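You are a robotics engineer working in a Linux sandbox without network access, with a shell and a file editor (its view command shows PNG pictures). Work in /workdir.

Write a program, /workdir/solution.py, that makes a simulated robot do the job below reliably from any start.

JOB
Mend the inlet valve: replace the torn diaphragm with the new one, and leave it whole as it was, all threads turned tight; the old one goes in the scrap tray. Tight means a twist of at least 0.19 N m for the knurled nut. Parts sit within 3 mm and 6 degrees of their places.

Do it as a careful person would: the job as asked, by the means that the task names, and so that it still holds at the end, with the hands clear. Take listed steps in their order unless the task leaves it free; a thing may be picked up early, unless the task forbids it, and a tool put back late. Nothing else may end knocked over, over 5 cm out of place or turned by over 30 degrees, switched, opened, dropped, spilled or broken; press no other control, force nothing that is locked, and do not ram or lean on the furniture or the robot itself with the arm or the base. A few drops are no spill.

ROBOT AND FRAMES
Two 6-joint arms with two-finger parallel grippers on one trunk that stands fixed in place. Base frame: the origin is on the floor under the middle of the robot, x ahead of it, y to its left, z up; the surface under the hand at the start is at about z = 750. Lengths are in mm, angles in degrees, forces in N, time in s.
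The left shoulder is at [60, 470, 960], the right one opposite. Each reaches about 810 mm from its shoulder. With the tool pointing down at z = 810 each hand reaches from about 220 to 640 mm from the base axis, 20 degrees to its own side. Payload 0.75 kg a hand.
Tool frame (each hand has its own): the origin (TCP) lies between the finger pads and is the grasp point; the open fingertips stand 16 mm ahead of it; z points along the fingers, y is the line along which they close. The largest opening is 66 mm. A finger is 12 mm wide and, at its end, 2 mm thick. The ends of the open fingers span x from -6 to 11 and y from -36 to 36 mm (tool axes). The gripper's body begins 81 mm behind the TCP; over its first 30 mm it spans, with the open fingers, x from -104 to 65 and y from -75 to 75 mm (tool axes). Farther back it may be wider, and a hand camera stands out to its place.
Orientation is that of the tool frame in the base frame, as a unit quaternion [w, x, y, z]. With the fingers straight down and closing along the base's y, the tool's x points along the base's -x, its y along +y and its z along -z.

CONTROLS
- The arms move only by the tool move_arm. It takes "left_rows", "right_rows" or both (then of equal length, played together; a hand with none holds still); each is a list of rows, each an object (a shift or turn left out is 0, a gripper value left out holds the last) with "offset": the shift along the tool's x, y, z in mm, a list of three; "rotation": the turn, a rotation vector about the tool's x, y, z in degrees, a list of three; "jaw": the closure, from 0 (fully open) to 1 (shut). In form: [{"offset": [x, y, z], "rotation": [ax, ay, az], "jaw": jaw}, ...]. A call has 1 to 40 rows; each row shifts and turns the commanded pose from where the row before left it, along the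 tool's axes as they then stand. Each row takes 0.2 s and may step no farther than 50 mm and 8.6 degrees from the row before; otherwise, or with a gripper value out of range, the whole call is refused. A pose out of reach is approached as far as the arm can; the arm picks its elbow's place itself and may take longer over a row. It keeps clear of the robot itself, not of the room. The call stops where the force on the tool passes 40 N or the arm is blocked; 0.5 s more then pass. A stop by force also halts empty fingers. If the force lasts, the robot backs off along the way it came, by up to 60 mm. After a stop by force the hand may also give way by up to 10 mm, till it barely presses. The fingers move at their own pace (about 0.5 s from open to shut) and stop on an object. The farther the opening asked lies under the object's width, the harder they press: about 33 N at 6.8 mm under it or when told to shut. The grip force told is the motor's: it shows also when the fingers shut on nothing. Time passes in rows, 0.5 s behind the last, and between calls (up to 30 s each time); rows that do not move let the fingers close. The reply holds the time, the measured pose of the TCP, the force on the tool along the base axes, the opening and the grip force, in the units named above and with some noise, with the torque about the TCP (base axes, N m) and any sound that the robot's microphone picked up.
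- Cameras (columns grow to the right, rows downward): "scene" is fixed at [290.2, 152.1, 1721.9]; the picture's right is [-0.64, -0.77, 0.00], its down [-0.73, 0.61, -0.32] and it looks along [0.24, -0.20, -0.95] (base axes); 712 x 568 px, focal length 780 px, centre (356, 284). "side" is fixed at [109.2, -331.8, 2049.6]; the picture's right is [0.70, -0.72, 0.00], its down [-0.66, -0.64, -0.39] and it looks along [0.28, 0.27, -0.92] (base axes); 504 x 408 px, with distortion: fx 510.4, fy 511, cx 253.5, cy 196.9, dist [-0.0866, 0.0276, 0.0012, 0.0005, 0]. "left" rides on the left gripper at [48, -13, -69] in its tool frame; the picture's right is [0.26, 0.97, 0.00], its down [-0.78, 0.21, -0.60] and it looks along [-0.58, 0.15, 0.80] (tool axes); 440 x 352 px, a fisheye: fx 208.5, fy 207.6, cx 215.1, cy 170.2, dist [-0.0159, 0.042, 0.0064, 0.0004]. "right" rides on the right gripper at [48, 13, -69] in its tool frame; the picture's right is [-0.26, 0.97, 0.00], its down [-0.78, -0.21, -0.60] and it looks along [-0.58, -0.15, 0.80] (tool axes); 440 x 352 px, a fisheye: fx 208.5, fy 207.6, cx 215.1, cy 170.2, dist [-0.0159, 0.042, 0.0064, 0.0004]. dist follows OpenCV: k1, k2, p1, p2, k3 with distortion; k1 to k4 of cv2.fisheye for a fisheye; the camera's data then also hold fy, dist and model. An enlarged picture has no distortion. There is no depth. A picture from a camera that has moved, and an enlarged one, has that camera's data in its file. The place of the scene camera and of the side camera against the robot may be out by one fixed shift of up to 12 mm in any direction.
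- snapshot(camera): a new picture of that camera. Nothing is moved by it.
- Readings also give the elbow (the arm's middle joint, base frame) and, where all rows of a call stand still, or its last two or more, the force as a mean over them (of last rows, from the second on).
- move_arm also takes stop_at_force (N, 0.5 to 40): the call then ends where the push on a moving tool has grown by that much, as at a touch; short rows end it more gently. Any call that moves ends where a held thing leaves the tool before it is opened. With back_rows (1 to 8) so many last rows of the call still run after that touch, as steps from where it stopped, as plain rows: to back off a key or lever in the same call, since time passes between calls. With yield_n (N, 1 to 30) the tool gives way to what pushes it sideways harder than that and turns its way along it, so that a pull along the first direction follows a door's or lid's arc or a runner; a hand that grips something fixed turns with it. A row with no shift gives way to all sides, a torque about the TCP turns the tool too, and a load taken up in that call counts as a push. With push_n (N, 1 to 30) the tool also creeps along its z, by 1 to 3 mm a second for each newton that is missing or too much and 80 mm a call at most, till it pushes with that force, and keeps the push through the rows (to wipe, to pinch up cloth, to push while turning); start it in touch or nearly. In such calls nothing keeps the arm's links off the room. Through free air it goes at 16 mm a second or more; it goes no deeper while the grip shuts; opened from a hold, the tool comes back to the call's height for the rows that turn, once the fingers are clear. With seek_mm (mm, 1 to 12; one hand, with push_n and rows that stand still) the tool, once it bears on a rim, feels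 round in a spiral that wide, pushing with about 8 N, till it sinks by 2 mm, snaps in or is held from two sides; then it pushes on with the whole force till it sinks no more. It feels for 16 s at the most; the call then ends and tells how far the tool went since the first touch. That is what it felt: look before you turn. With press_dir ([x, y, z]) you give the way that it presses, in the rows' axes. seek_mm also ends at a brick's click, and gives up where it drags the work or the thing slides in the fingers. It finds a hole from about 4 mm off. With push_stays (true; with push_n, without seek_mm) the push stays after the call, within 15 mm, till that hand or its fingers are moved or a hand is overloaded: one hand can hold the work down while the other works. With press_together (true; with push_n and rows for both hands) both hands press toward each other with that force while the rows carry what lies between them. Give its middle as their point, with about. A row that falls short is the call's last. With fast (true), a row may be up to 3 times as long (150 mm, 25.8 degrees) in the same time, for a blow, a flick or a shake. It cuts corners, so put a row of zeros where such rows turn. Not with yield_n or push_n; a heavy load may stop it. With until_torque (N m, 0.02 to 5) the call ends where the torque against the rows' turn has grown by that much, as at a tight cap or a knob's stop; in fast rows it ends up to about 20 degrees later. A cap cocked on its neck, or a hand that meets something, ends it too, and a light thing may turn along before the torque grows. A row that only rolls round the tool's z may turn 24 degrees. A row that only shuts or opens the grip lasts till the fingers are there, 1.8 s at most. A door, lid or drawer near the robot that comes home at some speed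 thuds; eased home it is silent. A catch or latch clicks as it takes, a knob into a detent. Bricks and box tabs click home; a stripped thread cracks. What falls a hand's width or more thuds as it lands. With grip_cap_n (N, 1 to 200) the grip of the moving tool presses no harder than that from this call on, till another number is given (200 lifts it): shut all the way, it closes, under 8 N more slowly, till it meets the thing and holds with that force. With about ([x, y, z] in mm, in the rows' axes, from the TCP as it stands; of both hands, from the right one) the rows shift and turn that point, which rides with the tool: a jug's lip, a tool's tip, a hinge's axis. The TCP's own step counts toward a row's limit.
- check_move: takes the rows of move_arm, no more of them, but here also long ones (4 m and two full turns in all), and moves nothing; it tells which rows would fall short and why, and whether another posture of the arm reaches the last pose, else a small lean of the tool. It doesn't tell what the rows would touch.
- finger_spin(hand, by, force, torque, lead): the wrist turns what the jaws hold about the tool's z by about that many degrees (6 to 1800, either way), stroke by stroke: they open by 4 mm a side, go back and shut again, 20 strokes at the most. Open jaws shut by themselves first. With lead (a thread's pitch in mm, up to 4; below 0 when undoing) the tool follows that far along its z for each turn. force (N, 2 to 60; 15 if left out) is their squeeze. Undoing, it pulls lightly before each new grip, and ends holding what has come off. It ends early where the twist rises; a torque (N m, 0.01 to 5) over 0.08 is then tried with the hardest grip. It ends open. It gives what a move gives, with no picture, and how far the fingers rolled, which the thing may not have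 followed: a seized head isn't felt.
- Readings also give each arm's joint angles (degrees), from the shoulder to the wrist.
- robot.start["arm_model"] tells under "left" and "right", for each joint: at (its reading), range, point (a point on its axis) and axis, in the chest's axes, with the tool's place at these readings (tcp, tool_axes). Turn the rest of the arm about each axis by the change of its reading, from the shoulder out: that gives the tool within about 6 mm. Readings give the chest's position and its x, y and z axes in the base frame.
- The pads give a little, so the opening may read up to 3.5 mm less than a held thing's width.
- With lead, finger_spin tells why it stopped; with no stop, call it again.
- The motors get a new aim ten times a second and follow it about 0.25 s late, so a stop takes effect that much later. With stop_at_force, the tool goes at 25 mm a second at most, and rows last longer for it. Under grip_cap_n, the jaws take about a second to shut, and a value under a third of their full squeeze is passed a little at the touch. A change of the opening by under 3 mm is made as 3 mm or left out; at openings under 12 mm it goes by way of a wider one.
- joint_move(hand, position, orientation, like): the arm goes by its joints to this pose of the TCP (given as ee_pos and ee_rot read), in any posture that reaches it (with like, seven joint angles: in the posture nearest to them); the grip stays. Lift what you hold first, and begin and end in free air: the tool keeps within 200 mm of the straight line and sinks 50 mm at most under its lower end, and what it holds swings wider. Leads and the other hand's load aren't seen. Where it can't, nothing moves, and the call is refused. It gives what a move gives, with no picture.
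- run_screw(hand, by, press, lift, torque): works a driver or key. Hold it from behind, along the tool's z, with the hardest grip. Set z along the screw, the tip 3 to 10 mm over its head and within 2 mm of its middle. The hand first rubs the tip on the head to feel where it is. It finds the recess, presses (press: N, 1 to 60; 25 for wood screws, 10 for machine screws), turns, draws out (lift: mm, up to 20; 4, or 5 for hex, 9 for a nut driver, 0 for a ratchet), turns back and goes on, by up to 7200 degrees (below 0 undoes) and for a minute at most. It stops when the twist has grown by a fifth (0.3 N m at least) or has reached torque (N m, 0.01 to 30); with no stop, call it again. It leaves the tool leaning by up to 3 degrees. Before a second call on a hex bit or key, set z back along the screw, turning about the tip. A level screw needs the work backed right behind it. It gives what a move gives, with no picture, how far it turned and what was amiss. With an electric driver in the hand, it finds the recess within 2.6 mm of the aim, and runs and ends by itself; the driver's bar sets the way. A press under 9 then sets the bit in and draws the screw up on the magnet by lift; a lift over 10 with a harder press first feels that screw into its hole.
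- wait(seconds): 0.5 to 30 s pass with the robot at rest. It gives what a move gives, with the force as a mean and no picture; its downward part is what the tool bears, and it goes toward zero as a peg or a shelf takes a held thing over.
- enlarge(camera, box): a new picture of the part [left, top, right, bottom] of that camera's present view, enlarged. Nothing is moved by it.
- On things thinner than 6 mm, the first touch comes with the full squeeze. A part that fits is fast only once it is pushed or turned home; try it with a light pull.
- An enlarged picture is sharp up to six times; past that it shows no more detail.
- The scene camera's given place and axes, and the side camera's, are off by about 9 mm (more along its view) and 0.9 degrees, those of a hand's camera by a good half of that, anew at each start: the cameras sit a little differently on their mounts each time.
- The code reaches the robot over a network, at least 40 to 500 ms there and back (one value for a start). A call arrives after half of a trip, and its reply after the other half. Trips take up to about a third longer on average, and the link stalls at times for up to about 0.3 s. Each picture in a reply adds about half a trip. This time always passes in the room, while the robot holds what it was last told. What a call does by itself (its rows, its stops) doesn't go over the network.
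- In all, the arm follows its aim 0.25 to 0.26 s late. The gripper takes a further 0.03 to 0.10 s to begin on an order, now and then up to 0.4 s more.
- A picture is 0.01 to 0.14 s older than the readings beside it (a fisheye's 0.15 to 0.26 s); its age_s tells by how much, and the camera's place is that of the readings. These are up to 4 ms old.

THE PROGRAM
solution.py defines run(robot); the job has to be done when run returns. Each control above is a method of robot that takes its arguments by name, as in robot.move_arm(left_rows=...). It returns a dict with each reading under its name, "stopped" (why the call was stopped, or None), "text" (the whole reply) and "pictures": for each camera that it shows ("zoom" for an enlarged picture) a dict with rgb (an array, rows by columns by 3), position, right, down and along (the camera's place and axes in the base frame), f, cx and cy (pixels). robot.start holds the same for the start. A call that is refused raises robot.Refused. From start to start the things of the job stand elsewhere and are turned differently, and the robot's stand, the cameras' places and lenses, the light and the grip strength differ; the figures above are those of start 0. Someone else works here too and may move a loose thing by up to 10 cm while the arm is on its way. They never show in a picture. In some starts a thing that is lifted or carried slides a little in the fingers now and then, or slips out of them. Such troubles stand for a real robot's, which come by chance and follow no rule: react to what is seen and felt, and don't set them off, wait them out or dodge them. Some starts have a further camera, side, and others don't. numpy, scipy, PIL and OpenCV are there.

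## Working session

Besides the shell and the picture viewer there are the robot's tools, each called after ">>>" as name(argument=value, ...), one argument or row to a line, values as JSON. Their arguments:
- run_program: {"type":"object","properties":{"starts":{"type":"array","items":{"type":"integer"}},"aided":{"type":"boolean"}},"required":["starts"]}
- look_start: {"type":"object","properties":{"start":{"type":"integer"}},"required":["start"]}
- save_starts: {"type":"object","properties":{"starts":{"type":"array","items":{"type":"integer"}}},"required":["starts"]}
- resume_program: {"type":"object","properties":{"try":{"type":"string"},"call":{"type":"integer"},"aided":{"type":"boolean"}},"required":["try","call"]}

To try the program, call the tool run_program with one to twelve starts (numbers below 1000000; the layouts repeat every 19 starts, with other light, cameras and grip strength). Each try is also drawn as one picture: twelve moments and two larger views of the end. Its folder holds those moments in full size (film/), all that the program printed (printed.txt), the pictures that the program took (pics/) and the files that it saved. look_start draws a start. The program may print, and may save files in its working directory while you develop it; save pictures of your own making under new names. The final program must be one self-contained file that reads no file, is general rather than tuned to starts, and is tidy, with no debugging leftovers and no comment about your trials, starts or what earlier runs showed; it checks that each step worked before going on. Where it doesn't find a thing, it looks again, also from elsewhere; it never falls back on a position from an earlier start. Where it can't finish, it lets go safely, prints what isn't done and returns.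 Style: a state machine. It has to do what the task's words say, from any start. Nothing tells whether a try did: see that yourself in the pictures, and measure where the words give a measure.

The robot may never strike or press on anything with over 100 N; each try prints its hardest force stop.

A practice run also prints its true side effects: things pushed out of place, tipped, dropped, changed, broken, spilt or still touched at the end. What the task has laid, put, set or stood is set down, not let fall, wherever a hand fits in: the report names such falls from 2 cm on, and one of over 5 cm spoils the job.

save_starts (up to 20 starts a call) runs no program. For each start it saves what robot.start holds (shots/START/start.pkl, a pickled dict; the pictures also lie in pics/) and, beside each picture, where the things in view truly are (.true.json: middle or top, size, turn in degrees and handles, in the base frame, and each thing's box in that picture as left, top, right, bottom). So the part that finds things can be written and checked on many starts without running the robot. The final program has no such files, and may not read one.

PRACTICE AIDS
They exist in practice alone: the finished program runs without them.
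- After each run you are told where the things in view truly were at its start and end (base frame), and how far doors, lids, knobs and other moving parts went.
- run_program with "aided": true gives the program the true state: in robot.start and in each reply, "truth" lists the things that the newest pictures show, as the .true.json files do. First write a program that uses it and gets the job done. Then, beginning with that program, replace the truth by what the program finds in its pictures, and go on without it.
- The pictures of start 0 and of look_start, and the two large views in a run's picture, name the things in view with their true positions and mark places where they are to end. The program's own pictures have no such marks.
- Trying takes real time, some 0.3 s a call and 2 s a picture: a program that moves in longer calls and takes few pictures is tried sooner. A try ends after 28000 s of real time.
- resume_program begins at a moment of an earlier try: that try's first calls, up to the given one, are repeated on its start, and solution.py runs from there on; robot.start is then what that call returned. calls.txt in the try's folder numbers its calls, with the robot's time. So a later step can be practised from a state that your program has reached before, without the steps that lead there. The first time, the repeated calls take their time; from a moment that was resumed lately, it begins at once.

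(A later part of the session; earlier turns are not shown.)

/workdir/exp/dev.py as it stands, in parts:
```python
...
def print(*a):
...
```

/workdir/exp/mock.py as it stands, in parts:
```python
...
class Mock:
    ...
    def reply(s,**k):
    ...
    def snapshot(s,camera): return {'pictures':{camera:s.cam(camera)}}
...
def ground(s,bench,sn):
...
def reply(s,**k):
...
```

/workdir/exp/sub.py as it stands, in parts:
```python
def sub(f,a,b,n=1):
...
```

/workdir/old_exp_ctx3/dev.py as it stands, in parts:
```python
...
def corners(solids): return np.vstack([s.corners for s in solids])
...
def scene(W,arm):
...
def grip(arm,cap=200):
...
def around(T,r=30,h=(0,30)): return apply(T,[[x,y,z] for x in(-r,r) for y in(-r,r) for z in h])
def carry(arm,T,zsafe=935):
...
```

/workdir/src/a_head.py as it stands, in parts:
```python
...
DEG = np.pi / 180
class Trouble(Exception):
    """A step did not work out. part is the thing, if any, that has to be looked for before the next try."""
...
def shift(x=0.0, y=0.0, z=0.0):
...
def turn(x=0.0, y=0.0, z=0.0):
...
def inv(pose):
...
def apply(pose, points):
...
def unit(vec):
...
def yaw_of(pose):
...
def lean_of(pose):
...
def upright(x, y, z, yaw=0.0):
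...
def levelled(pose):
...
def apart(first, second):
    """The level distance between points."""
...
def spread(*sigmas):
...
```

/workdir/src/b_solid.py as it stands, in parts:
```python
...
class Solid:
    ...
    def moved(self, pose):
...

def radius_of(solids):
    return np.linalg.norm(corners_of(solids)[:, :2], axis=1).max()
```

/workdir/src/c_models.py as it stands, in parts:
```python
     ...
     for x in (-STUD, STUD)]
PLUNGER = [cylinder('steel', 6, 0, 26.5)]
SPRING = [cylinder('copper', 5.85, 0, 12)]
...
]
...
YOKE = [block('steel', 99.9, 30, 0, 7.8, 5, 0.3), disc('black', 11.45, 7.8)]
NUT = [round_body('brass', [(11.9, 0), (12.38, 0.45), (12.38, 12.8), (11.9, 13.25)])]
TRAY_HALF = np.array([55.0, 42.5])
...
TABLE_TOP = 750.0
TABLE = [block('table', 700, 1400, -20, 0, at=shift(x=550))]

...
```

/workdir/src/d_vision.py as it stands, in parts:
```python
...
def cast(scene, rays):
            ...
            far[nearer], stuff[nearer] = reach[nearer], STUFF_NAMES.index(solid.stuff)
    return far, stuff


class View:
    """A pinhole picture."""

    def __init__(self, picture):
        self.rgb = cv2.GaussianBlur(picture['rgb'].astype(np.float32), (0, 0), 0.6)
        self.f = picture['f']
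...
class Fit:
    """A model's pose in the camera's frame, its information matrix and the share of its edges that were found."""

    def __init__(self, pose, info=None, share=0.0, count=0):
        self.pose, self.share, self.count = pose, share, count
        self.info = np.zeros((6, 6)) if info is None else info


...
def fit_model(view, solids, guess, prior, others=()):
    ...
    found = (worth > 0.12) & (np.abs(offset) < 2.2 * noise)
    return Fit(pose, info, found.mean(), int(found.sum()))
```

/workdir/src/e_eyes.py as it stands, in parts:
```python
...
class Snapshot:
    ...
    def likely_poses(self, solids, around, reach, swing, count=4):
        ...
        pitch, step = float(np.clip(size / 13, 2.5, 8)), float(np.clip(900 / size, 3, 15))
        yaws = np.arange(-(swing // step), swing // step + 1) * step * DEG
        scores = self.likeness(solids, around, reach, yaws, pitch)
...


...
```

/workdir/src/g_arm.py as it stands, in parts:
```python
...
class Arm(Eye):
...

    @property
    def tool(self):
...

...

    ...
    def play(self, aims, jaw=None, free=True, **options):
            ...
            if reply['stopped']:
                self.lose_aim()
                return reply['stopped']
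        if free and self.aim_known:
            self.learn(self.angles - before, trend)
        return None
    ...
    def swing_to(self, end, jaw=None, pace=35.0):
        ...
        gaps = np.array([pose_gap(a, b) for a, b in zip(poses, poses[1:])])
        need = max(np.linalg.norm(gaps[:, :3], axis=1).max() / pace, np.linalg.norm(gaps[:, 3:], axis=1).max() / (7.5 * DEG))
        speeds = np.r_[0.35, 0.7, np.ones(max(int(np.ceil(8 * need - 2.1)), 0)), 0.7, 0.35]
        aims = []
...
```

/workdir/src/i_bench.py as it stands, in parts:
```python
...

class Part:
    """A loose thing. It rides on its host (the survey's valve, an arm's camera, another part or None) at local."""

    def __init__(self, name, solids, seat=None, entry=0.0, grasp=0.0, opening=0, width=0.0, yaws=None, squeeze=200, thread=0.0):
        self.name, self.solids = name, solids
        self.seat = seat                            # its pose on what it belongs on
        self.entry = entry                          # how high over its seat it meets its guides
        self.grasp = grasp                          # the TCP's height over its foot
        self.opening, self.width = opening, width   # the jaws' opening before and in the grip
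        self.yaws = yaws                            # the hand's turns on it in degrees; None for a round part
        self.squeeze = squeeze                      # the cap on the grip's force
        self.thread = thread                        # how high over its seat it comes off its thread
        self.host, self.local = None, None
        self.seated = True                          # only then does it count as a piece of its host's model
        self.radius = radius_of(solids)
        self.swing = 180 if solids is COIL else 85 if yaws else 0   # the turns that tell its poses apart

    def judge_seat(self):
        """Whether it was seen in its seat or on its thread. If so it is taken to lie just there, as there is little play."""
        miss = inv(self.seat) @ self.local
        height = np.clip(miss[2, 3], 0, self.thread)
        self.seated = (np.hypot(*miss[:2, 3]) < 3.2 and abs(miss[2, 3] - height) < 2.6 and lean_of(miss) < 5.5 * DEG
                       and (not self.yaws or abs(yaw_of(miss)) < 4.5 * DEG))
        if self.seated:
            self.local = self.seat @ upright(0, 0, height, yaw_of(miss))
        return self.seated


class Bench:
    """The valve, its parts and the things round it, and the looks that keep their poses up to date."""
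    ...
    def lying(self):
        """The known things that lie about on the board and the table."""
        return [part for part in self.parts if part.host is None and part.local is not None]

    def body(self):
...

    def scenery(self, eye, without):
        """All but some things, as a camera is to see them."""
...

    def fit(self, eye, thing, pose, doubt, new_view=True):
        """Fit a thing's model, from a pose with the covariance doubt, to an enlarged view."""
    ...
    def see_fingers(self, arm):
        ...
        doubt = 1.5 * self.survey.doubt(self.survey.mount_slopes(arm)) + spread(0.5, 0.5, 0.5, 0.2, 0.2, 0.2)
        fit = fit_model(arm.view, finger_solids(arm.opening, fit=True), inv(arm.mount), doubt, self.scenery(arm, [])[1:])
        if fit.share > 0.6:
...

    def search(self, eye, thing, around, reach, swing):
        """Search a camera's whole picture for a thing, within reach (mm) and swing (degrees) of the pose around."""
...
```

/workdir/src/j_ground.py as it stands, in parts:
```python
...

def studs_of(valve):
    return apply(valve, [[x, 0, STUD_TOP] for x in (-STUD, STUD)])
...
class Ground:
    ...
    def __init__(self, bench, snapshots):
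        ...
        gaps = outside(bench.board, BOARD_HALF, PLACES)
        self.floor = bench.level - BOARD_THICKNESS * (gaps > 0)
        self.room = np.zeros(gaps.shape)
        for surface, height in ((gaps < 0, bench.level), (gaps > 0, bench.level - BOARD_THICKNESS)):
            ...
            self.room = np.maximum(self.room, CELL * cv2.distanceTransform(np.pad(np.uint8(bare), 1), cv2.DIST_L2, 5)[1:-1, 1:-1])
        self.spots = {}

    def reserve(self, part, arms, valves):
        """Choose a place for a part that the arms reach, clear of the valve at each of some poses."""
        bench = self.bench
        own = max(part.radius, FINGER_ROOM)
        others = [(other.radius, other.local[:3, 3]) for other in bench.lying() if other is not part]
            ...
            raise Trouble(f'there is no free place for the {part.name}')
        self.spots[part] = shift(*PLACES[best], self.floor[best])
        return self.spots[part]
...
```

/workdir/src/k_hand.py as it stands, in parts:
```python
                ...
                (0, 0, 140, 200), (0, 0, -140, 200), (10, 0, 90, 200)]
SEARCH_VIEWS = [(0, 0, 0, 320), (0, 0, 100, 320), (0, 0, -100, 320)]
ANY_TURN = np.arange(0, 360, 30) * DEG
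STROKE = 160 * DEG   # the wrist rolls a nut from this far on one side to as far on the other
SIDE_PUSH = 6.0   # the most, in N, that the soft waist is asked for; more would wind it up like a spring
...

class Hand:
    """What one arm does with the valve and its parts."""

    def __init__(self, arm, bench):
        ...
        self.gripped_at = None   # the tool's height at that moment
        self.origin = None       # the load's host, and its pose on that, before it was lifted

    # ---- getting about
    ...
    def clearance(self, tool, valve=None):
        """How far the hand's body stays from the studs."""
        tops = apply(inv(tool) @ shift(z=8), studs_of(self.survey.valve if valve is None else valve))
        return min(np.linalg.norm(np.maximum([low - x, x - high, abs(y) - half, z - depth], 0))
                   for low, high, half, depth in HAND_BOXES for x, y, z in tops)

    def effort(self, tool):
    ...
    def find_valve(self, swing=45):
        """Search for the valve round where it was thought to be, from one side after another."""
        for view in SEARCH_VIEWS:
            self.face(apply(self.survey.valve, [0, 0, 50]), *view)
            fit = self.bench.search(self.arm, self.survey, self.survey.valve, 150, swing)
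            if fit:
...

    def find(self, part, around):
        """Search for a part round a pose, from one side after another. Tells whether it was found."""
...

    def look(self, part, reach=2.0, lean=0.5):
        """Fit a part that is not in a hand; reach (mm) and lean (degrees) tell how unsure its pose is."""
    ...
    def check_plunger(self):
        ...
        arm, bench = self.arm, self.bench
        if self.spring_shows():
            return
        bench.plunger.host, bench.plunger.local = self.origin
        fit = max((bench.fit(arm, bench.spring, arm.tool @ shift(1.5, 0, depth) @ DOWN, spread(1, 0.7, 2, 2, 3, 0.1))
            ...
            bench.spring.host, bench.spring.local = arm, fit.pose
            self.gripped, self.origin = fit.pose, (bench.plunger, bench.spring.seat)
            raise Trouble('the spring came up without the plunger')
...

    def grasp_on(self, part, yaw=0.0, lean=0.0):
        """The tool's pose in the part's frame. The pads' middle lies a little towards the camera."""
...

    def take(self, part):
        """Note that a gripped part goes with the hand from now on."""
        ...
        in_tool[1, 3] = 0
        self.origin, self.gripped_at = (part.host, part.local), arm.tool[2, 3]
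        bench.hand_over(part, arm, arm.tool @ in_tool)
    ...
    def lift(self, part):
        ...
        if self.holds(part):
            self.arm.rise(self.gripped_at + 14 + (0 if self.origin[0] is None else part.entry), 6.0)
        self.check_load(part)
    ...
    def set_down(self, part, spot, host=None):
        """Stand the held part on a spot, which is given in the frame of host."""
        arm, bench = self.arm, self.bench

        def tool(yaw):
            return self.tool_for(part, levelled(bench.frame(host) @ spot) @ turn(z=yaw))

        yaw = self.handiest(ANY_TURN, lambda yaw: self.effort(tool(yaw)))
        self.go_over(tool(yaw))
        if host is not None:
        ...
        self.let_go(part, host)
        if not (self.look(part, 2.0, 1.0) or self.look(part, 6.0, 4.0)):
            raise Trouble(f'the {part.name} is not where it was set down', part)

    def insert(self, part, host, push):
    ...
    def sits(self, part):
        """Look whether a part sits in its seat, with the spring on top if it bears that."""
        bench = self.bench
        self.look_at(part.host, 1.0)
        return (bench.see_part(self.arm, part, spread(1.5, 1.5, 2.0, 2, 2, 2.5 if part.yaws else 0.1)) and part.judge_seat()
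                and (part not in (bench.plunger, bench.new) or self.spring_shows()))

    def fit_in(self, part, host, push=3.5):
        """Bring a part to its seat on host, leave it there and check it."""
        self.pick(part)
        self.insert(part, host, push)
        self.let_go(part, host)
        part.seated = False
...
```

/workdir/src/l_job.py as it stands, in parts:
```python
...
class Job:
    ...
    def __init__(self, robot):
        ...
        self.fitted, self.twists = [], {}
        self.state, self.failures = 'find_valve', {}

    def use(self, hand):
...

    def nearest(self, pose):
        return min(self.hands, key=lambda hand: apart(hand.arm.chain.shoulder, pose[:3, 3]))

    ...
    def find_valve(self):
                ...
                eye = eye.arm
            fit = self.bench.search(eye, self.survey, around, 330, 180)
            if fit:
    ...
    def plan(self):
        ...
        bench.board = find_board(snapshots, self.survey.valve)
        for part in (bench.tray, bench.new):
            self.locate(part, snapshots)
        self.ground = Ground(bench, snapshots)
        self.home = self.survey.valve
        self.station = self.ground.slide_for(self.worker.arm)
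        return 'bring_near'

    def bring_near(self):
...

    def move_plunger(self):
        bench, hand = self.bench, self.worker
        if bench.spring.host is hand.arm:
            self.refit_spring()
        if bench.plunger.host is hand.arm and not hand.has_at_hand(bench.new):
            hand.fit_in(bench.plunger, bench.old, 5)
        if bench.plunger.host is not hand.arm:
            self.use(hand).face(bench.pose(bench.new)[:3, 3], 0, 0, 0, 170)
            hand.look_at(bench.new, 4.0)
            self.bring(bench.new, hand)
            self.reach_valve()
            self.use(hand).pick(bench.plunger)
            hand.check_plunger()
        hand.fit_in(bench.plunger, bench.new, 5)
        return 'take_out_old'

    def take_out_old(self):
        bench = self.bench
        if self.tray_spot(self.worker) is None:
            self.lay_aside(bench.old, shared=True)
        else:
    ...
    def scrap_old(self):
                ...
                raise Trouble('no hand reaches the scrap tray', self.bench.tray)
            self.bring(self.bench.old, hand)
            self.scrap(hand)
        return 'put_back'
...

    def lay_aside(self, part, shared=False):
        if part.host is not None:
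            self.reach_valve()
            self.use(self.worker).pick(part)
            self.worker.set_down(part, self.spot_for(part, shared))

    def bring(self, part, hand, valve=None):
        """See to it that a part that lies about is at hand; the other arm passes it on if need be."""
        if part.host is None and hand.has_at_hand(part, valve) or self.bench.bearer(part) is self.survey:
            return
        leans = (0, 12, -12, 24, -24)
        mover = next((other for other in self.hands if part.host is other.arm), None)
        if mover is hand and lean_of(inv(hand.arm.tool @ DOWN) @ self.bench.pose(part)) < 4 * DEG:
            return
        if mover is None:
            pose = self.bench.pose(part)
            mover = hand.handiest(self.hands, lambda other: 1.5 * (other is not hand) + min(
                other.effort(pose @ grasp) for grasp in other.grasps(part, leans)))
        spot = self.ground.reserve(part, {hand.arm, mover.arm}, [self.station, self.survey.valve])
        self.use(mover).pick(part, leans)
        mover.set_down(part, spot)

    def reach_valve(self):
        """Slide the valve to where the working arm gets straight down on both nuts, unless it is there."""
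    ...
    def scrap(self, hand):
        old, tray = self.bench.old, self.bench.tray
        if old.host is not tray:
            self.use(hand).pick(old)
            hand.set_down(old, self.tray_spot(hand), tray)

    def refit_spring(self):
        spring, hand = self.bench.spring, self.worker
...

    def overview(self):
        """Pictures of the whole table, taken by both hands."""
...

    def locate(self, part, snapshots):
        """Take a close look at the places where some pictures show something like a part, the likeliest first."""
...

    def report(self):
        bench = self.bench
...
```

View /tmp/o.png

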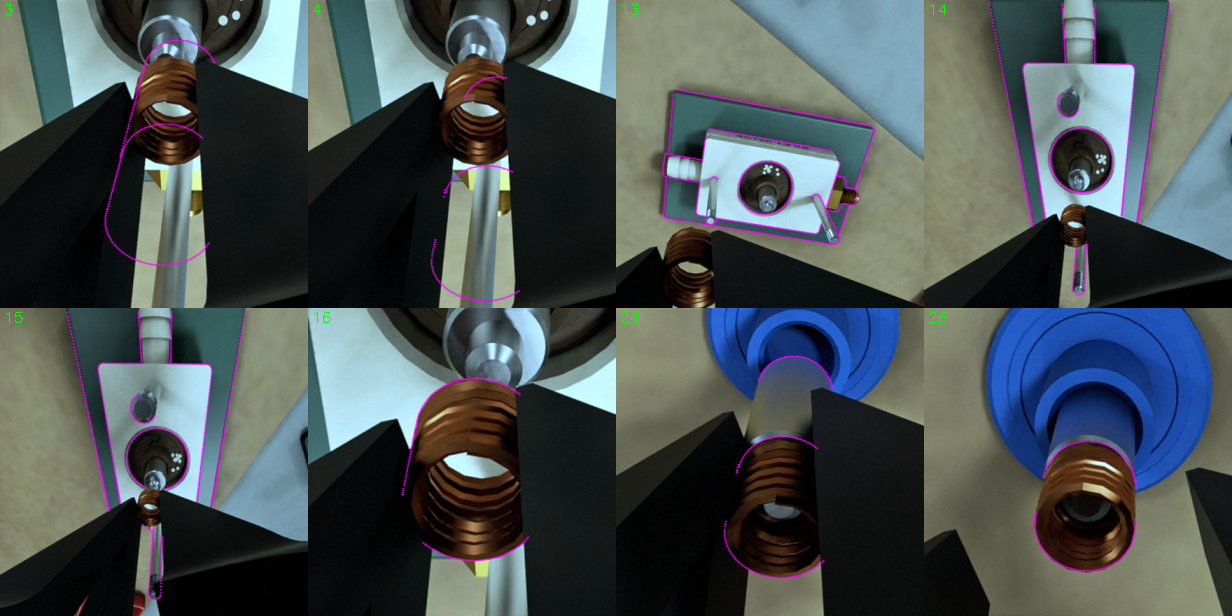

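```bash
cd /workdir && cat > /tmp/e.py <<'E'
exec(open('/workdir/exp/sub.py').read())
f='src/b_solid.py'
sub(f,'''        return far


def round_body''','''        return far

    def gaps(self, points):
        """About how far points lie outside the body; below zero inside it."""
        return (points @ self.normals.T - self.offsets).max(1)


def round_body''')
sub(f,'''axis=1).max()
''' if False else '''def radius_of(solids):
    return np.linalg.norm(corners_of(solids)[:, :2], axis=1).max()
''','''def radius_of(solids):
    return np.linalg.norm(corners_of(solids)[:, :2], axis=1).max()


def lowest(solids, pose):
    return apply(pose, corners_of(solids))[:, 2].min()


def resting(solids, tilt):
    """The pose in which a model, tilted by a rotation vector, touches the plane z = 0 from above."""
    return shift(z=-lowest(solids, turn(*tilt))) @ turn(*tilt)
''')
f='src/c_models.py'
sub(f,"PLUNGER = [cylinder('steel', 6, 0, 26.5)]","PLUNGER = [cylinder('steel', 6, 0, 26.5), cylinder('steel', 3, 26.5, 33)]")
sub(f,"(11.9, 13.25)])]","(11.9, 13.25)]), disc('any', 3.3, -0.02, sides=16)]")
sub(f,"TABLE = [block('table', 700, 1400,","TABLE = [block('table', 800, 1400,")
f='src/e_eyes.py'
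sub(f,"yaws = np.arange(-(swing // step), swing // step + 1) * step * DEG","yaws = np.linspace(-swing, swing, 2 * round(swing / step) + 1) * DEG")
f='src/g_arm.py'
sub(f,'''                self.lose_aim()
                return reply['stopped']''','''                self.lose_aim()
                if 'left the tool' in reply['stopped']:
                    raise Trouble(f'something has slipped out of the {self.name} hand')
                return reply['stopped']''')

f='src/i_bench.py'
s=open(f).read()
a=s.index('class Part:'); b=s.index('    def judge_seat')
s=s[:a]+'''class Part:
    """A loose thing. It rides on its host (the survey's valve, an arm's camera, another part or None) at local."""

    def __init__(self, name, solids, seat=None, entry=0.0, grasp=0.0, opening=0, width=0.0, yaws=None, squeeze=200, thread=0.0, tilts=()):
        self.name, self.solids = name, solids
        self.seat = seat                            # its pose on what it belongs on
        self.entry = entry                          # how high over its seat it meets its guides
        self.grasp = grasp                          # the TCP's height over its foot
        self.opening, self.width = opening, width   # the jaws' opening before and in the grip
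        self.yaws = yaws                            # the hand's turns on it in degrees; None for a round part
        self.squeeze = squeeze                      # the cap on the grip's force
        self.thread = thread                        # how high over its seat it comes off its thread
        self.holders = []                           # the hosts on which it has a seat
        self.host, self.local = None, np.eye(4)
        self.origin = None                          # its host and its pose on that before it was lifted or lost
        self.lost = True
        self.seated = True                          # only then does it count as a piece of its host's model
        self.radius = radius_of(solids)
        self.middle = (corners_of(solids).min(0) + corners_of(solids).max(0)) / 2
        self.swing = 180 if solids is COIL else 90 if yaws else 0   # the turns that tell its poses apart
        rests = [resting(solids, np.radians(tilt)) for tilt in ((0, 0), *tilts)]
        self.rests = [shift(*-apply(rest, self.middle)[:2]) @ rest for rest in rests]   # upright, and toppled by its tilts

    def sits_on(self, host):
        return self.host is host and self.seated

'''+s[b:]
a=s.index('class Bench:'); b=s.index('    @property')
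s=s[:a]+'''class Guess:
    """A way in which a lost part may lie, and how that has fared in the views so far."""

    def __init__(self, solids, gone, pose, doubt):
        self.solids, self.gone = solids, gone   # the part with what may still ride on it, and the rider that would be missing
        self.pose, self.doubt = pose, doubt
        self.merit, self.sightings = 0, 0

    def test(self, eye, scenery):
        fit = fit_model(eye.view, self.solids, inv(eye.camera) @ self.pose, self.doubt, scenery)
        if not self.sightings:
            fit = max(fit, fit_model(eye.view, self.solids, fit.pose, self.doubt / 2, scenery), key=lambda f: f.count)
        self.merit += fit.count - fit.missed
        if fit.share > 0.45 and fit.count > 25:
            self.sightings += 1
            self.pose = eye.camera @ fit.pose
            self.doubt = np.linalg.inv(fit.info / 4 + np.linalg.inv(self.doubt)) + spread(1.5, 1.5, 1.5, 1, 1, 1)


class Bench:
    """The valve, its parts and the things round it, and the looks that keep their poses up to date."""

    def __init__(self, survey):
        self.survey = survey
        self.board = None
        self.tray = Part('scrap tray', TRAY, yaws=(0, 180))
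        self.nuts = [Part('knurled nut', NUT, shift(x, 0, 102.3), 11.7, 20.2, 38, 23.8, thread=THREAD, tilts=[(0, 90), (0, 180)])
                     for x in (-STUD, STUD)]
        self.yoke = Part('yoke', YOKE, shift(z=94.5), 19.5, 18.4, 46, 28.8, (0, 180))
        self.coil = Part('coil', COIL, shift(z=65), 39, 31, 54, 40, (45, 135), tilts=[(20, 88), (20, -88), (0, 180)])
        self.bonnet = Part('bonnet', BONNET, shift(z=42), 72, 53, 36, 19, (0, 180), tilts=[(105, 0), (0, 125)])
        self.spring = Part('spring', SPRING, shift(z=26.5), 7, 19, 26, 10.9, tilts=[(0, 90)])
        self.plunger = Part('plunger', PLUNGER, shift(z=13.6), 8, 27, 26, 10.4, tilts=[(0, 90)])
        self.old, self.new = (Part(name, diaphragm_solids(stuff), shift(z=30.4), 10.4, 28, 30, 16, squeeze=16, tilts=[(0, 119)])
                              for name, stuff in (('torn diaphragm', 'brown'), ('new diaphragm', 'blue')))
        self.upper = self.nuts + [self.yoke, self.coil, self.bonnet]
        self.parts = self.upper + [self.spring, self.plunger, self.old, self.new, self.tray]
        for part in self.upper + [self.old, self.new]:
            part.holders = [survey]
        self.plunger.holders, self.spring.holders = [self.old, self.new], [self.plunger]
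        for part in self.upper + [self.spring, self.plunger, self.old]:
            part.host, part.local, part.lost = part.holders[0], part.seat, False

'''+s[b:]
a=s.index('    def search(self')
s=s[:a]+'''    def search_valve(self, eye, around, reach, swing):
        """Search a camera's whole picture for the valve, within reach (mm) and swing (degrees) of the pose around."""
        best = Fit(np.eye(4))
        for number, (_, pose) in enumerate(eye.snapshot().likely_poses(self.model(self.survey)[0], around, reach, swing)):
            fit = self.fit(eye, self.survey, pose, spread(6, 6, 4, 2.5, 2.5, 7))
            best = fit if fit.share > best.share and fit.count > 100 else best
            if best.share > 0.8 and (swing < 180 or number > 0):
                break
        return best if best.share > 0.6 else None

    # ---- lost parts

    def lose(self, part):
        if not part.lost and not isinstance(part.host, Arm):
            part.origin = part.host, part.local
        self.hand_over(part, None)
        part.lost = True

    def seats_near(self, part, place):
        seats = [self.frame(host) @ part.seat for host in part.holders if not self.missing(host)]
        return [seat for seat in seats if apart(seat[:3, 3], place) < 30]

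    def matches(self, snapshot, part, rest, place, reach):
        """The scores and poses of what looks like a part in one of its rests, level with a place and within reach of it."""
        solids, swing = [solid.moved(rest) for solid in part.solids], part.swing if abs(rest[2, 2]) > 0.99 else 180
        return [(score, pose @ rest) for score, pose in snapshot.likely_poses(solids, shift(*place), reach, swing, 3)]

    def suspects(self, snapshot, part, rest, place, reach):
        """The scores and places of those matches that no known thing of the same stuff accounts for."""
        eye = snapshot.camera[:3, 3]
        for score, pose in self.matches(snapshot, part, rest, np.r_[place[:2], self.level], reach):
            ray = apply(pose, part.middle) - eye
            (height,), (stuff,) = self.meets(eye, [ray])
            if STUFF_NAMES[stuff] != part.solids[0].stuff:
                yield score, eye + ray * (1 + (height - self.level) / ray[2])

    def piles(self, part):
        """The models of a part alone and with more and more of what rode on it, each with the first rider that it lacks."""
        rider = next((other for other in self.parts if other.host is part), None)
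        more = self.piles(rider) if rider else []
        return [(part.solids, rider)] + [(part.solids + [solid.moved(rider.local) for solid in solids], gone) for solids, gone in more]

    def guesses(self, snapshot, part, place):
        """The ways in which a part may lie near a place: as the picture suggests, or in the guides of a seat."""
        levels = {max(round(self.support(place) - self.level), 0), 0}
        matches = [match for rest in part.rests for level in levels
                   for match in self.matches(snapshot, part, rest, np.r_[place[:2], self.level + level - 3], 40)]
        poses = []
        for _, pose in sorted(matches, key=lambda match: -match[0])[:8]:
            pivot = adjoint(inv(pose) @ shift(*apply(pose, part.middle)))
            poses.append((pose, pivot @ spread(4, 4, 5, 7, 7, 7) @ pivot.T))
        for seat in self.seats_near(part, place):
            seat = seat @ turn(z=yaw_of(inv(seat) @ part.local))
            poses += [(shift(z=height) @ seat, spread(1.5, 1.5, 3, 4, 4, 6)) for height in np.linspace(0, part.entry, 3)]
        piles = self.piles(part)
        return [Guess(*pile, pose, doubt) for pose, doubt in poses for pile in (piles if lean_of(pose) < 1 else piles[:1])]

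    def accept(self, part, guess):
        """Note where a lost part has been found, and on what."""
        pose = guess.pose
        if part.swing == 90 and abs(yaw_of(inv(part.local) @ pose)) > np.pi / 2:
            pose = pose @ turn(z=np.pi)
        part.local, part.lost = pose, False
        for host in part.holders:
            miss = inv(self.frame(host) @ part.seat) @ pose
            if np.hypot(*miss[:2, 3]) < 5 and -5 < miss[2, 3] < part.entry - 2 and lean_of(miss) < 20 * DEG:
                self.hand_over(part, host)
                part.judge_seat()
        if part is self.old and outside(self.tray.local, TRAY_HALF, apply(pose, part.middle)) < -15:
            self.hand_over(part, self.tray)
        if guess.gone:
            self.lose(guess.gone)
'''
open(f,'w').write(s)
sub(f,'''        return [part for part in self.parts if part.host is None and part.local is not None]
''','''        return [part for part in self.parts if part.host is None and not part.lost]

    def missing(self, host):
        return isinstance(host, Part) and (host.lost or self.missing(host.host))
''')
s=open(f).read()
a=s.index('    def scenery(self'); b=s.index('    def fit(self')
s=s[:a]+'''    def things(self, without=()):
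        """All that is known but some things, as a scene."""
        valve = self.survey.valve
        things = [(TABLE, shift(z=TABLE_TOP if valve is None else self.level - BOARD_THICKNESS))]
        if self.board is not None:
            things.append((BOARD, self.board))
        if valve is not None:
            things += [(TRAY_FLOOR if part is self.tray else part.solids, self.pose(part))
                       for part in self.parts if not self.missing(part) and part not in without]
            things += [] if self.survey in without else [(self.body(), valve)]
        return things

    def scenery(self, eye, without=()):
        """The same as a camera is to see it."""
        return eye.own_parts() + [(solids, inv(eye.camera) @ pose) for solids, pose in self.things(without)]

    def standing(self):
        """The scene without what the hands carry."""
        return self.things([part for part in self.parts if isinstance(self.bearer(part), Arm)])

    def meets(self, start, rays):
        """The heights at which rays from a point meet what stands about, and the stuffs there."""
        rays = unit(np.array(rays))
        far, stuff = cast([(solids, shift(*-start) @ pose) for solids, pose in self.standing()], rays)
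        return np.maximum(start[2] + far * rays[:, 2], self.level - BOARD_THICKNESS), stuff

    def support(self, place):
        """The height of what would bear a small thing at a place."""
        rays = [(x, y, -1000) for x in (-7, 0, 7) for y in (-7, 0, 7)]
        return np.median(self.meets(np.r_[place[:2], self.level + 1000], rays)[0])

'''+s[b:]
open(f,'w').write(s)
sub(f,"self.scenery(arm, [])[1:]","self.scenery(arm)[1:]")

f='src/d_vision.py'
sub(f,'''    """A model's pose in the camera's frame, its information matrix and the share of its edges that were found."""

    def __init__(self, pose, info=None, share=0.0, count=0):
        self.pose, self.share, self.count = pose, share, count
''','''    """A model's pose in the camera's frame, its information matrix, and how many of its edge points were found and missed."""

    def __init__(self, pose, info=None, count=0, missed=0):
        self.pose, self.count, self.missed = pose, count, missed
        self.share = count / max(count + missed, 1)
''')
sub(f,"Fit(pose, info, found.mean(), int(found.sum()))","Fit(pose, info, int(found.sum()), int((~found).sum()))")

f='src/j_ground.py'
sub(f,'''        self.spots = {}
''','''        self.spots = {}

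    def is_open(self, place):
        """Whether a place lies on or by the bare surfaces, rather than among what else stands on the table."""
        return apart(PLACES[self.room > 20], place).min(initial=np.inf) < 90 or outside(self.bench.board, BOARD_HALF, place) < 10
''')

f='src/k_hand.py'
sub(f,'''SEARCH_VIEWS = [(0, 0, 0, 320), (0, 0, 100, 320), (0, 0, -100, 320)]
''','''SEARCH_ROLLS = (0, 100, -100)
''')
sub(f,'''STROKE = 160''','''PINCH = 12.0   # how far ahead of the TCP the fingertips hold a part
MOST_LEAN = 39 * DEG   # beyond this the hand's body comes down as far as the fingertips
STROKE = 160''')
sub(f,'''        self.origin = None       # the load's host, and its pose on that, before it was lifted
''','')
sub(f,'''

class Hand:''','''

def body_gap(points):
    """How near some points, given in the tool's frame, come to the hand's body."""
    x, y, z = points.T
    return min(np.linalg.norm(np.maximum([low - x, x - high, np.abs(y) - half, z - depth], 0), axis=0).min()
               for low, high, half, depth in HAND_BOXES)


class Hand:''')
sub(f,'''        tops = apply(inv(tool) @ shift(z=8), studs_of(self.survey.valve if valve is None else valve))
        return min(np.linalg.norm(np.maximum([low - x, x - high, abs(y) - half, z - depth], 0))
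                   for low, high, half, depth in HAND_BOXES for x, y, z in tops)
''','''        return body_gap(apply(inv(tool) @ shift(z=8), studs_of(self.survey.valve if valve is None else valve)))

    def crowding(self, tool, opening):
        """How awkwardly near the open hand comes to anything; infinite where it would touch."""
        rings = np.vstack([np.linspace(*finger.corners.reshape(2, 4, 3), 11) for finger in finger_solids(opening)])
        fingers = np.vstack([rings, (rings + np.roll(rings, 1, axis=1)) / 2]).reshape(-1, 3)
        body = [(x, y, depth) for low, high, half, depth in HAND_BOXES for x in (low, high) for y in (-half, 0, half)]
        margins = np.r_[np.zeros(len(fingers)), np.full(len(body), 7)]
        gap = np.inf
        for solids, pose in self.bench.standing():
            points = apply(inv(pose) @ tool, np.vstack([fingers, body]))
            gap = min(gap, body_gap(apply(inv(tool) @ pose, corners_of(solids))) - 7, *((solid.gaps(points) - margins).min() for solid in solids))
        return np.inf if gap < 0 else 0.7 * max(4 - gap, 0)
''')
sub(f,'''        for view in SEARCH_VIEWS:
            self.face(apply(self.survey.valve, [0, 0, 50]), *view)
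            fit = self.bench.search(self.arm, self.survey, self.survey.valve, 150, swing)''','''        for roll in SEARCH_ROLLS:
            self.face(apply(self.survey.valve, [0, 0, 50]), 0, 0, roll, 320)
            fit = self.bench.search_valve(self.arm, self.survey.valve, 150, swing)''')
s=open(f).read()
a=s.index('    def find(self, part'); b=s.index('    def look(self')
s=s[:a]+'''    def scan(self, place):
        """Pictures of a place and what is round it, from several sides."""
        snapshots = []
        for roll in SEARCH_ROLLS:
            self.face(np.r_[place[:2], self.bench.level], 0, 0, roll, 320)
            snapshots.append(self.arm.snapshot())
        return snapshots

    def examine(self, part, place):
        """Look closely, from several sides, whether a lost part lies at a place and how. Tells whether it was found."""
        arm, bench = self.arm, self.bench
        guesses = []
        for roll in SEARCH_ROLLS:
            self.face(place, 0, 0, roll, 200)
            guesses = guesses or bench.guesses(arm.snapshot(), part, place)
            if guesses:
                arm.zoom(np.vstack([apply(guess.pose, corners_of(guess.solids)) for guess in guesses]), 10)
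            for guess in guesses:
                guess.test(arm, bench.scenery(arm))
            guesses = [guess for guess in guesses if guess.sightings]
        guesses = [guess for guess in guesses if guess.sightings > 1]
        if guesses:
            bench.accept(part, max(guesses, key=lambda guess: guess.merit))
        return not part.lost

'''+s[b:]
a=s.index('    def grasp_on(self'); b=s.index('    def take(self')
s=s[:a]+'''    def grasp_on(self, part, yaw=0.0, lean=0.0, higher=0.0):
        """The tool's pose in the part's frame. The pads' middle lies a little towards the camera."""
        aside = 0 if part in self.bench.nuts and not lean else 1.5 + 1.5 * abs(np.sin(lean))
        return upright(0, 0, part.grasp - PINCH + higher, yaw) @ turn(y=-lean) @ DOWN @ shift(-aside, 0, -PINCH)

    def grasps(self, part):
        """The grips that take a part straight from its top."""
        tool = self.bench.pose(part) @ self.grasp_on(part)
        return [self.grasp_on(part, yaw) for yaw in (np.radians(part.yaws) if part.yaws else self.turns(part, part.host, tool))]

    def hindrance(self, part, grasp):
        """The crowding at a grip on a part that lies about. A part that was seen near the floor is taken to lie on it."""
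        if part.host is not None:
            return 0
        hover = lowest(part.solids, part.local) - floor_at(self.bench, part.local[:3, 3])
        return self.crowding(shift(z=-hover if hover < 5 else 0) @ part.local @ grasp, part.opening)

    def best_pinch(self, part):
        """The cost of the best grip on a part, however it lies, and that grip. It has to lean towards a toppled part's top."""
        pose, choices, best = self.bench.pose(part), [], (np.inf, None)
        level = np.arctan2(pose[2, 1], pose[2, 0])
        yaws = np.radians(part.yaws) if part is self.bench.yoke else level + np.arange(0, 360, 15) * DEG
        for yaw, lean in itertools.product(yaws, np.arange(-165, 166, 3) * DEG):
            slant = lean_of(pose @ self.grasp_on(part, yaw, lean) @ DOWN)
            if slant < MOST_LEAN + 3 * DEG:
                choices += [(20 * max(abs(lean) - MOST_LEAN, 0) + abs(lean) + 5 * slant + abs(higher) / 6, yaw, lean, higher, slant)
                            for higher in (0, -3, 3, 6) if higher < 0.8 * part.middle[2] * 2 - part.grasp + PINCH]
        for least, yaw, lean, higher, slant in sorted(choices):
            if least > best[0]:
                break
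            grasp = self.grasp_on(part, yaw, lean, higher)
            cost = least + self.hindrance(part, grasp)
            if cost < best[0]:
                best = min(best, (cost + self.effort(pose @ grasp) - 5 * slant, grasp), key=lambda choice: choice[0])
        return best

    def has_at_hand(self, part, valve=None):
        """Whether a part stands upright on the board or the table, where the hand gets straight down on it."""
        pose = self.bench.pose(part)
        return lean_of(pose) < 6 * DEG and pose[2, 3] < self.bench.level + 8 and any(
            self.arm.reaches(levelled(pose) @ grasp, 34) and self.clearance(levelled(pose) @ grasp, valve) > 12
            and np.isfinite(self.hindrance(part, grasp)) for grasp in self.grasps(part))

    def tool_for(self, part, pose):
        """The tool's pose that gives the held part a pose."""
        return pose @ inv(self.arm.mount @ part.local)

    def pick(self, part, grasp=None):
        """Grip a part, straight from its top unless another grip is given, and lift it clear."""
        arm, bench = self.arm, self.bench
        if part.host is arm:
            return
        if grasp is None:
            stands = [bench.pose(part)] + ([self.survey.valve @ part.seat] if part.yaws else [])
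            grasp = self.handiest(self.grasps(part), lambda grasp: self.hindrance(part, grasp) + sum(self.effort(pose @ grasp) for pose in stands))
        self.go_over(bench.pose(part) @ grasp @ shift(z=-52), part.opening)
        for back, reach in ((52, 3.0), (24, 1.5)):
            arm.step_to(arm.eased(bench.pose(part) @ grasp @ shift(z=-back)))
            self.look_at(part, reach)
        if np.linalg.norm(arm.settle(bench.pose(part) @ grasp, 0.9, 1.5)) > 3.5:
            raise Trouble(f'the hand does not get down to the {part.name}', part)
        arm.open_to(0, grip_cap_n=part.squeeze if part.squeeze > 20 or bench.plunger.host is part else 5)
        if not self.holds(part):
            raise Trouble(f'the grip on the {part.name} is {arm.opening} mm wide', part)
        self.take(part)
        arm.rise(arm.tool[2, 3] + 8, 2.0)
        self.lift(part)

'''+s[b:]
open(f,'w').write(s)
sub(f,"self.origin, self.gripped_at = (part.host, part.local), arm.tool[2, 3]","part.origin, self.gripped_at = (part.host, part.local), arm.tool[2, 3]")
sub(f,"(0 if self.origin[0] is None else part.entry)","(0 if part.origin[0] is None else part.entry)")
sub(f,'''        if self.spring_shows():
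            return
        bench.plunger.host, bench.plunger.local = self.origin''','''        if bench.spring.host is not bench.plunger or self.spring_shows():
            return
        bench.plunger.host, bench.plunger.local = bench.plunger.origin''')
sub(f,"self.gripped, self.origin = fit.pose,","self.gripped, bench.spring.origin = fit.pose,")
sub(f,'''        """Stand the held part on a spot, which is given in the frame of host."""
        arm, bench = self.arm, self.bench

        def tool(yaw):
            return self.tool_for(part, levelled(bench.frame(host) @ spot) @ turn(z=yaw))

        yaw = self.handiest(ANY_TURN, lambda yaw: self.effort(tool(yaw)))
''','''        """Set the held part on a spot, which is given in the frame of host, as upright as the hand's lean allows."""
        arm, bench = self.arm, self.bench

        def tilt():
            back = self.tool_for(part, np.eye(4)) @ DOWN
            return unit(np.cross(back[:3, 2], [0, 0, 1])) * max(lean_of(back) - MOST_LEAN, 0)

        def tool(yaw):
            return self.tool_for(part, levelled(bench.frame(host) @ spot) @ turn(z=yaw) @ resting(part.solids, tilt()))

        yaw = self.handiest(ANY_TURN, lambda yaw: self.effort(tool(yaw)) + min(self.crowding(shift(z=6) @ tool(yaw), part.opening), 10))
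''')
sub(f,'''        if not (self.look(part, 2.0, 1.0) or self.look(part, 6.0, 4.0)):
            raise Trouble(f'the {part.name} is not where it was set down', part)
''','''        if np.linalg.norm(tilt_at_release) > 3 * DEG or not (self.look(part, 2.0, 1.0) or self.look(part, 6.0, 4.0)):
            bench.lose(part)
            if not self.examine(part, apply(part.local, part.middle)):
                raise Trouble(f'the {part.name} is not where it was set down')
'''.replace("np.linalg.norm(tilt_at_release) > 3 * DEG","lean_of(bench.pose(part)) > 8 * DEG"))
sub(f,"and (part not in (bench.plunger, bench.new) or self.spring_shows()))","and (bench.spring not in bench.model(part)[1] or self.spring_shows()))")
sub(f,'''        """Bring a part to its seat on host, leave it there and check it."""
''','''        """Bring a part to its seat on host, leave it there and check it."""
        if part.sits_on(host):
            return
''')
f='src/j_ground.py'
sub(f,'''def studs_of(valve):''','''def floor_at(bench, places):
    """The height of the board or the table."""
    return bench.level - BOARD_THICKNESS * (outside(bench.board, BOARD_HALF, places) > 0)


def studs_of(valve):''')
sub(f,'''        self.floor = bench.level - BOARD_THICKNESS * (gaps > 0)
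''','')
sub(f,"self.floor[best])","floor_at(bench, PLACES[best]))")

f='src/l_job.py'
sub(f,"        self.state, self.failures = 'find_valve', {}\n","        self.state, self.interrupted, self.failures = 'find_valve', None, {}\n")
sub(f,'''    def nearest(self, pose):
        return min(self.hands, key=lambda hand: apart(hand.arm.chain.shoulder, pose[:3, 3]))''','''    def nearest(self, place):
        return self.use(min(self.hands, key=lambda hand: apart(hand.arm.chain.shoulder, place) - 60 * (hand is self.active)))''')
sub(f,"self.bench.search(eye, self.survey, around, 330, 180)","self.bench.search_valve(eye, around, 330, 180)")
sub(f,'''        for part in (bench.tray, bench.new):
            self.locate(part, snapshots)
        self.ground = Ground(bench, snapshots)
''','''        self.ground = Ground(bench, snapshots)
        for part in (bench.tray, bench.new):
            if part.lost and not self.locate(part, snapshots, bench.board[:3, 3], 420):
                raise Trouble(f'the {part.name} is not to be found')
''')
s=open(f).read()
a=s.index('    def move_plunger'); b=s.index('    def take_out_old')
s=s[:a]+'''    def move_plunger(self):
        hand, plunger, spring, new = self.worker, self.bench.plunger, self.bench.spring, self.bench.new
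        if spring.host is hand.arm:
            hand.fit_in(spring, plunger, 0)
        if plunger.host is hand.arm and new.host is None and not hand.has_at_hand(new):
            hand.set_down(plunger, self.spot_for(plunger))
        if plunger.host is not hand.arm and not plunger.sits_on(new):
            self.use(hand).face(self.bench.pose(new)[:3, 3], 0, 0, 0, 170)
            hand.look_at(new, 4.0)
            for part in (new, plunger):
                self.bring(part, hand)
            self.reach_valve()
            self.use(hand).pick(plunger)
            hand.check_plunger()
        self.use(hand).fit_in(plunger, new, 5)
        self.bring(spring, hand)
        self.use(hand).fit_in(spring, plunger, 0)
        return 'take_out_old'

'''+s[b:]
a=s.index('    def lay_aside'); b=s.index('    def reach_valve')
s=s[:a]+'''    def lay_aside(self, part, shared=False):
        if part.host is None:
            self.bring(part, self.worker)
        else:
            self.reach_valve()
            self.use(self.worker).pick(part)
            self.worker.set_down(part, self.spot_for(part, shared))

    def bring(self, part, hand, valve=None):
        """See to it that a part that lies about stands upright and at hand; the other arm passes it on if need be."""
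        if part.host is not None or hand.has_at_hand(part, valve):
            return
        for _ in range(4):
            pinches = {other: other.best_pinch(part) for other in self.hands}
            mover = hand.handiest(self.hands, lambda other: pinches[other][0] + 1.5 * (other is not hand))
            spot = self.ground.reserve(part, {hand.arm, mover.arm}, [self.station, self.survey.valve])
            self.use(mover).pick(part, pinches[mover][1])
            mover.set_down(part, spot)
            if lean_of(part.local) < 20 * DEG:
                return
        raise Trouble(f'the {part.name} does not come upright')

'''+s[b:]
a=s.index('    def refit_spring'); b=s.index('    def overview')
s=s[:a]+s[b:]
a=s.index('    def locate'); b=s.index('    def report')
s=s[:a]+'''    def locate(self, part, snapshots, around, reach):
        """Examine the places where some pictures show something like a lost part, the likeliest first. Tells whether it was found."""
        tried = []
        for rests, most in ((part.rests[:1], 2), (part.rests, 5)):
            suspects = [suspect for snapshot in snapshots for rest in rests for suspect in self.bench.suspects(snapshot, part, rest, around, reach)]
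            for _, place in sorted(suspects, key=lambda suspect: -suspect[0]):
                if len(tried) < most and self.ground.is_open(place) and all(apart(place, other) > 30 for other in tried):
                    tried.append(place)
                    if self.nearest(place).examine(part, place):
                        return True
        return False

    # ---- when something goes wrong

    def withdraw(self, hand):
        """Take a hand off whatever it touches, unless it still holds its load."""
        arm, part = hand.arm, self.bench.held_by(hand.arm)
        if part and hand.holds(part):
            return
        if part:
            self.bench.lose(part)
        arm.relax()
        arm.open_to(min(max(arm.opening + 12, 38), FULL_OPENING) if arm.opening > 20 else 26)
        arm.rise(arm.tool[2, 3] + 25, 6.0)

    def retrieve(self, part):
        """Seek a lost part where it was last, then round that place, then all over the table."""
        bench = self.bench
        place = np.r_[part.local[:2, 3], bench.support(part.local[:3, 3])]
        if not (bench.seats_near(part, place) and self.nearest(place).examine(part, place)
                or self.locate(part, self.nearest(place).scan(place), place, 150)
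                or self.locate(part, self.overview(), bench.board[:3, 3], 420)):
            print(f'The {part.name} shows nowhere; it will be felt for where it came from.')
            (part.host, part.local), part.lost = part.origin, False

    def recover(self):
        """The state after any trouble: get the hand clear and its view free, and find the valve and what is lost again."""
        bench, hand = self.bench, self.active
        self.withdraw(hand)
        if self.home is None:
            return self.interrupted
        load = bench.held_by(hand.arm)
        if load and (load not in (bench.plunger, bench.spring, bench.old) or lean_of(hand.tool_for(load, DOWN)) > 4 * DEG):
            hand.set_down(load, self.spot_for(load, hand is self.helper))
        before = self.survey.valve
        hand.find_valve()
        if apart(before[:3, 3], self.survey.valve[:3, 3]) > 15:
            self.home = self.survey.valve @ inv(before) @ self.home
        for part in reversed(bench.parts):
            if part.lost:
                self.retrieve(part)
        return self.interrupted

    def step(self):
        try:
            self.state = getattr(self, self.state)()
        except (Trouble, self.refused) as trouble:
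            print(f'{self.state}: {trouble}')
            if getattr(trouble, 'part', None):
                self.bench.lose(trouble.part)
            if self.state != 'recover':
                self.interrupted, self.state = self.state, 'recover'
            self.failures[self.interrupted] = self.failures.get(self.interrupted, 0) + 1
            if self.failures[self.interrupted] > TRIES:
                print(f'Not done: {self.interrupted} is given up.')
                self.leave()
                self.state = CARRY_ON.get(self.interrupted, 'done')

'''+s[b:]
open(f,'w').write(s)
sub(f,'''        bench = self.bench
        for part in (bench.new, bench.bonnet, bench.coil, bench.yoke):
            if part not in self.fitted:''','''        bench = self.bench
        if bench.spring not in bench.model(bench.new)[1]:
            return 'move_plunger'
        for part in (bench.new, bench.bonnet, bench.coil, bench.yoke):
            if part not in self.fitted:''')
sub(f,'''            self.bring(self.bench.old, hand)
            self.scrap(hand)''','''            self.scrap(hand)''')
sub(f,'''        if old.host is not tray:
''','''        if old.host is not tray:
            self.bring(old, hand)
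''')
E
python3 /tmp/e.py && cat exp/mock.py
```

```text
# dry test of solution.py: perfect arms, fits return their guess.  python3 exp/mock.py [start]
import sys,pickle,os,numpy as np
os.makedirs('/tmp/mock',exist_ok=True); os.chdir('/tmp/mock')
G={'__name__':'<run_path>'}; exec(compile(open('/workdir/solution.py').read(),'solution.py','exec'),G); _print=print; globals().update({k:v for k,v in G.items() if not k.startswith('__') and k!='_print'})
class Mock:
    class Refused(Exception): pass
    def __init__(s,k):
        s.start=pickle.load(open(f'/workdir/shots/{k}/start.pkl','rb')); s.arms={h:Arm(s,h) for h in('left','right')}; s.q={h:a.angles for h,a in s.arms.items()}; s.op={h:66. for h in s.q}; s.t=0; s.a={h:q.copy() for h,q in s.q.items()}
    def reply(s,**k):
        r=dict(t=s.t,stopped=None,text='',truth=[],**k)
        for h,q in s.q.items():
            q=q-np.radians([0,-.6,-.2,0,0,0]); q=s.a[h]=np.clip(s.a[h],q-FRICTION,q+FRICTION)
            p=s.arms[h].chain.pose(q); x,y,z,w=Rotation.from_matrix(p[:3,:3]).as_quat()
            r.update({h+'_ee_pos':p[:3,3],h+'_ee_rot':[w,x,y,z],h+'_joint angles':np.insert(np.degrees(q),2,0),h+'_opening':s.op[h],h+'_wrist_force':np.zeros(3),h+'_moment':np.zeros(3),h+'_grip_force':0})
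        return r
    def move_arm(s,**k):
        for h in s.q:
            rows=k.get(h+'_rows',[]); assert len(rows)<=40; s.t+=len(rows)*.2+.35
            for r in rows:
                o,t=np.array(r.get('offset',[0,0,0.])),np.radians(r.get('rotation',[0,0,0.])); ch=s.arms[h].chain
                assert np.linalg.norm(o)<=50 and np.linalg.norm(t)<=(8.6 if t[:2].any() else 24)*DEG,r
                q=ch.angles(ch.pose(s.q[h])@from_vector(np.r_[o,t]),s.q[h]); assert q is not None,'reach'; s.q[h]=q
                if 'jaw' in r: s.op[h]=66*(1-r['jaw'])
        return s.reply()
    def joint_move(s,hand,like,**k): s.q[hand]=np.radians(np.delete(like,2)); s.t+=.9; return s.reply()
    def wait(s,seconds): return s.reply()
    def cam(s,c):
        if c not in s.q: return dict(s.start['pictures'][c])
        p=s.arms[c].chain.pose(s.a[c])@s.arms[c].mount
        return {**s.start['pictures'][c],'position':p[:3,3],'right':p[:3,0],'down':p[:3,1],'along':p[:3,2]}
    def snapshot(s,camera): return {'pictures':{camera:s.cam(camera)}}
    def enlarge(s,camera,box): assert box[2]>box[0] and box[3]>box[1]; s.t+=.5; c=s.cam(camera); return {'pictures':{'zoom':{**c,'rgb':c['rgb'][:40,:40]}}}
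G['_fit']=lambda v,m,g,p,o=():G['Fit'](g,np.diag([9,9,9,1e4,1e4,1e4]),.9,200)
G['save']=G['_ov']=lambda *a:0; G['dump']=lambda:open('trace.txt','w').write('\n'.join(G['TRACE']))
G['Hand'].holds=lambda s,p:True
G['Hand'].spring_shows=lambda s:True; G['Hand'].sits=lambda s,p:p.judge_seat()
import glob,json
def truth(k):
    out={}
    for f in glob.glob(f'/workdir/shots/{k}/pics/*.true.json'):
        j=json.load(open(f))
        for t in j if isinstance(j,list) else j['things']:
            if 'centre' in t and 'yaw' in t: out[t['name']]=upright(*t['centre'][:2],759,t['yaw']*DEG)
    return out
def likely(s,solids,around,reach,swing,count=4):
    n='scrap tray' if solids[0].stuff=='tray' else 'new diaphragm' if solids[0].stuff=='blue' else 'inlet valve body'
    yield .8,T[n]
G['Snapshot'].likely_poses=likely
G['find_board']=lambda sn,v:T['inlet valve parts board']
def ground(s,bench,sn):
    s.bench=bench; gaps=outside(bench.board,BOARD_HALF,PLACES); s.floor=bench.level-9*(gaps>0); s.spots={}
    s.room=np.minimum(np.abs(gaps),np.minimum(PLACES[...,0]-200,640-PLACES[...,0]))
G['Ground'].__init__=ground
_r=Mock.reply
def reply(s,**k):
    r=_r(s,**k)
    for h in s.q:
        r[h+'_moment']=np.array([0,0,.35])
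        if s.op[h]==0: r[h+'_opening']=55.
    return r
Mock.reply=reply
for k in sys.argv[1:] or [4]:
    T=truth(k); M=Mock(k); G['TRACE'].clear(); G['run'](M); _print('mock',k,'t %.0f'%M.t,'calls',G['CUR']['link'].n)
```

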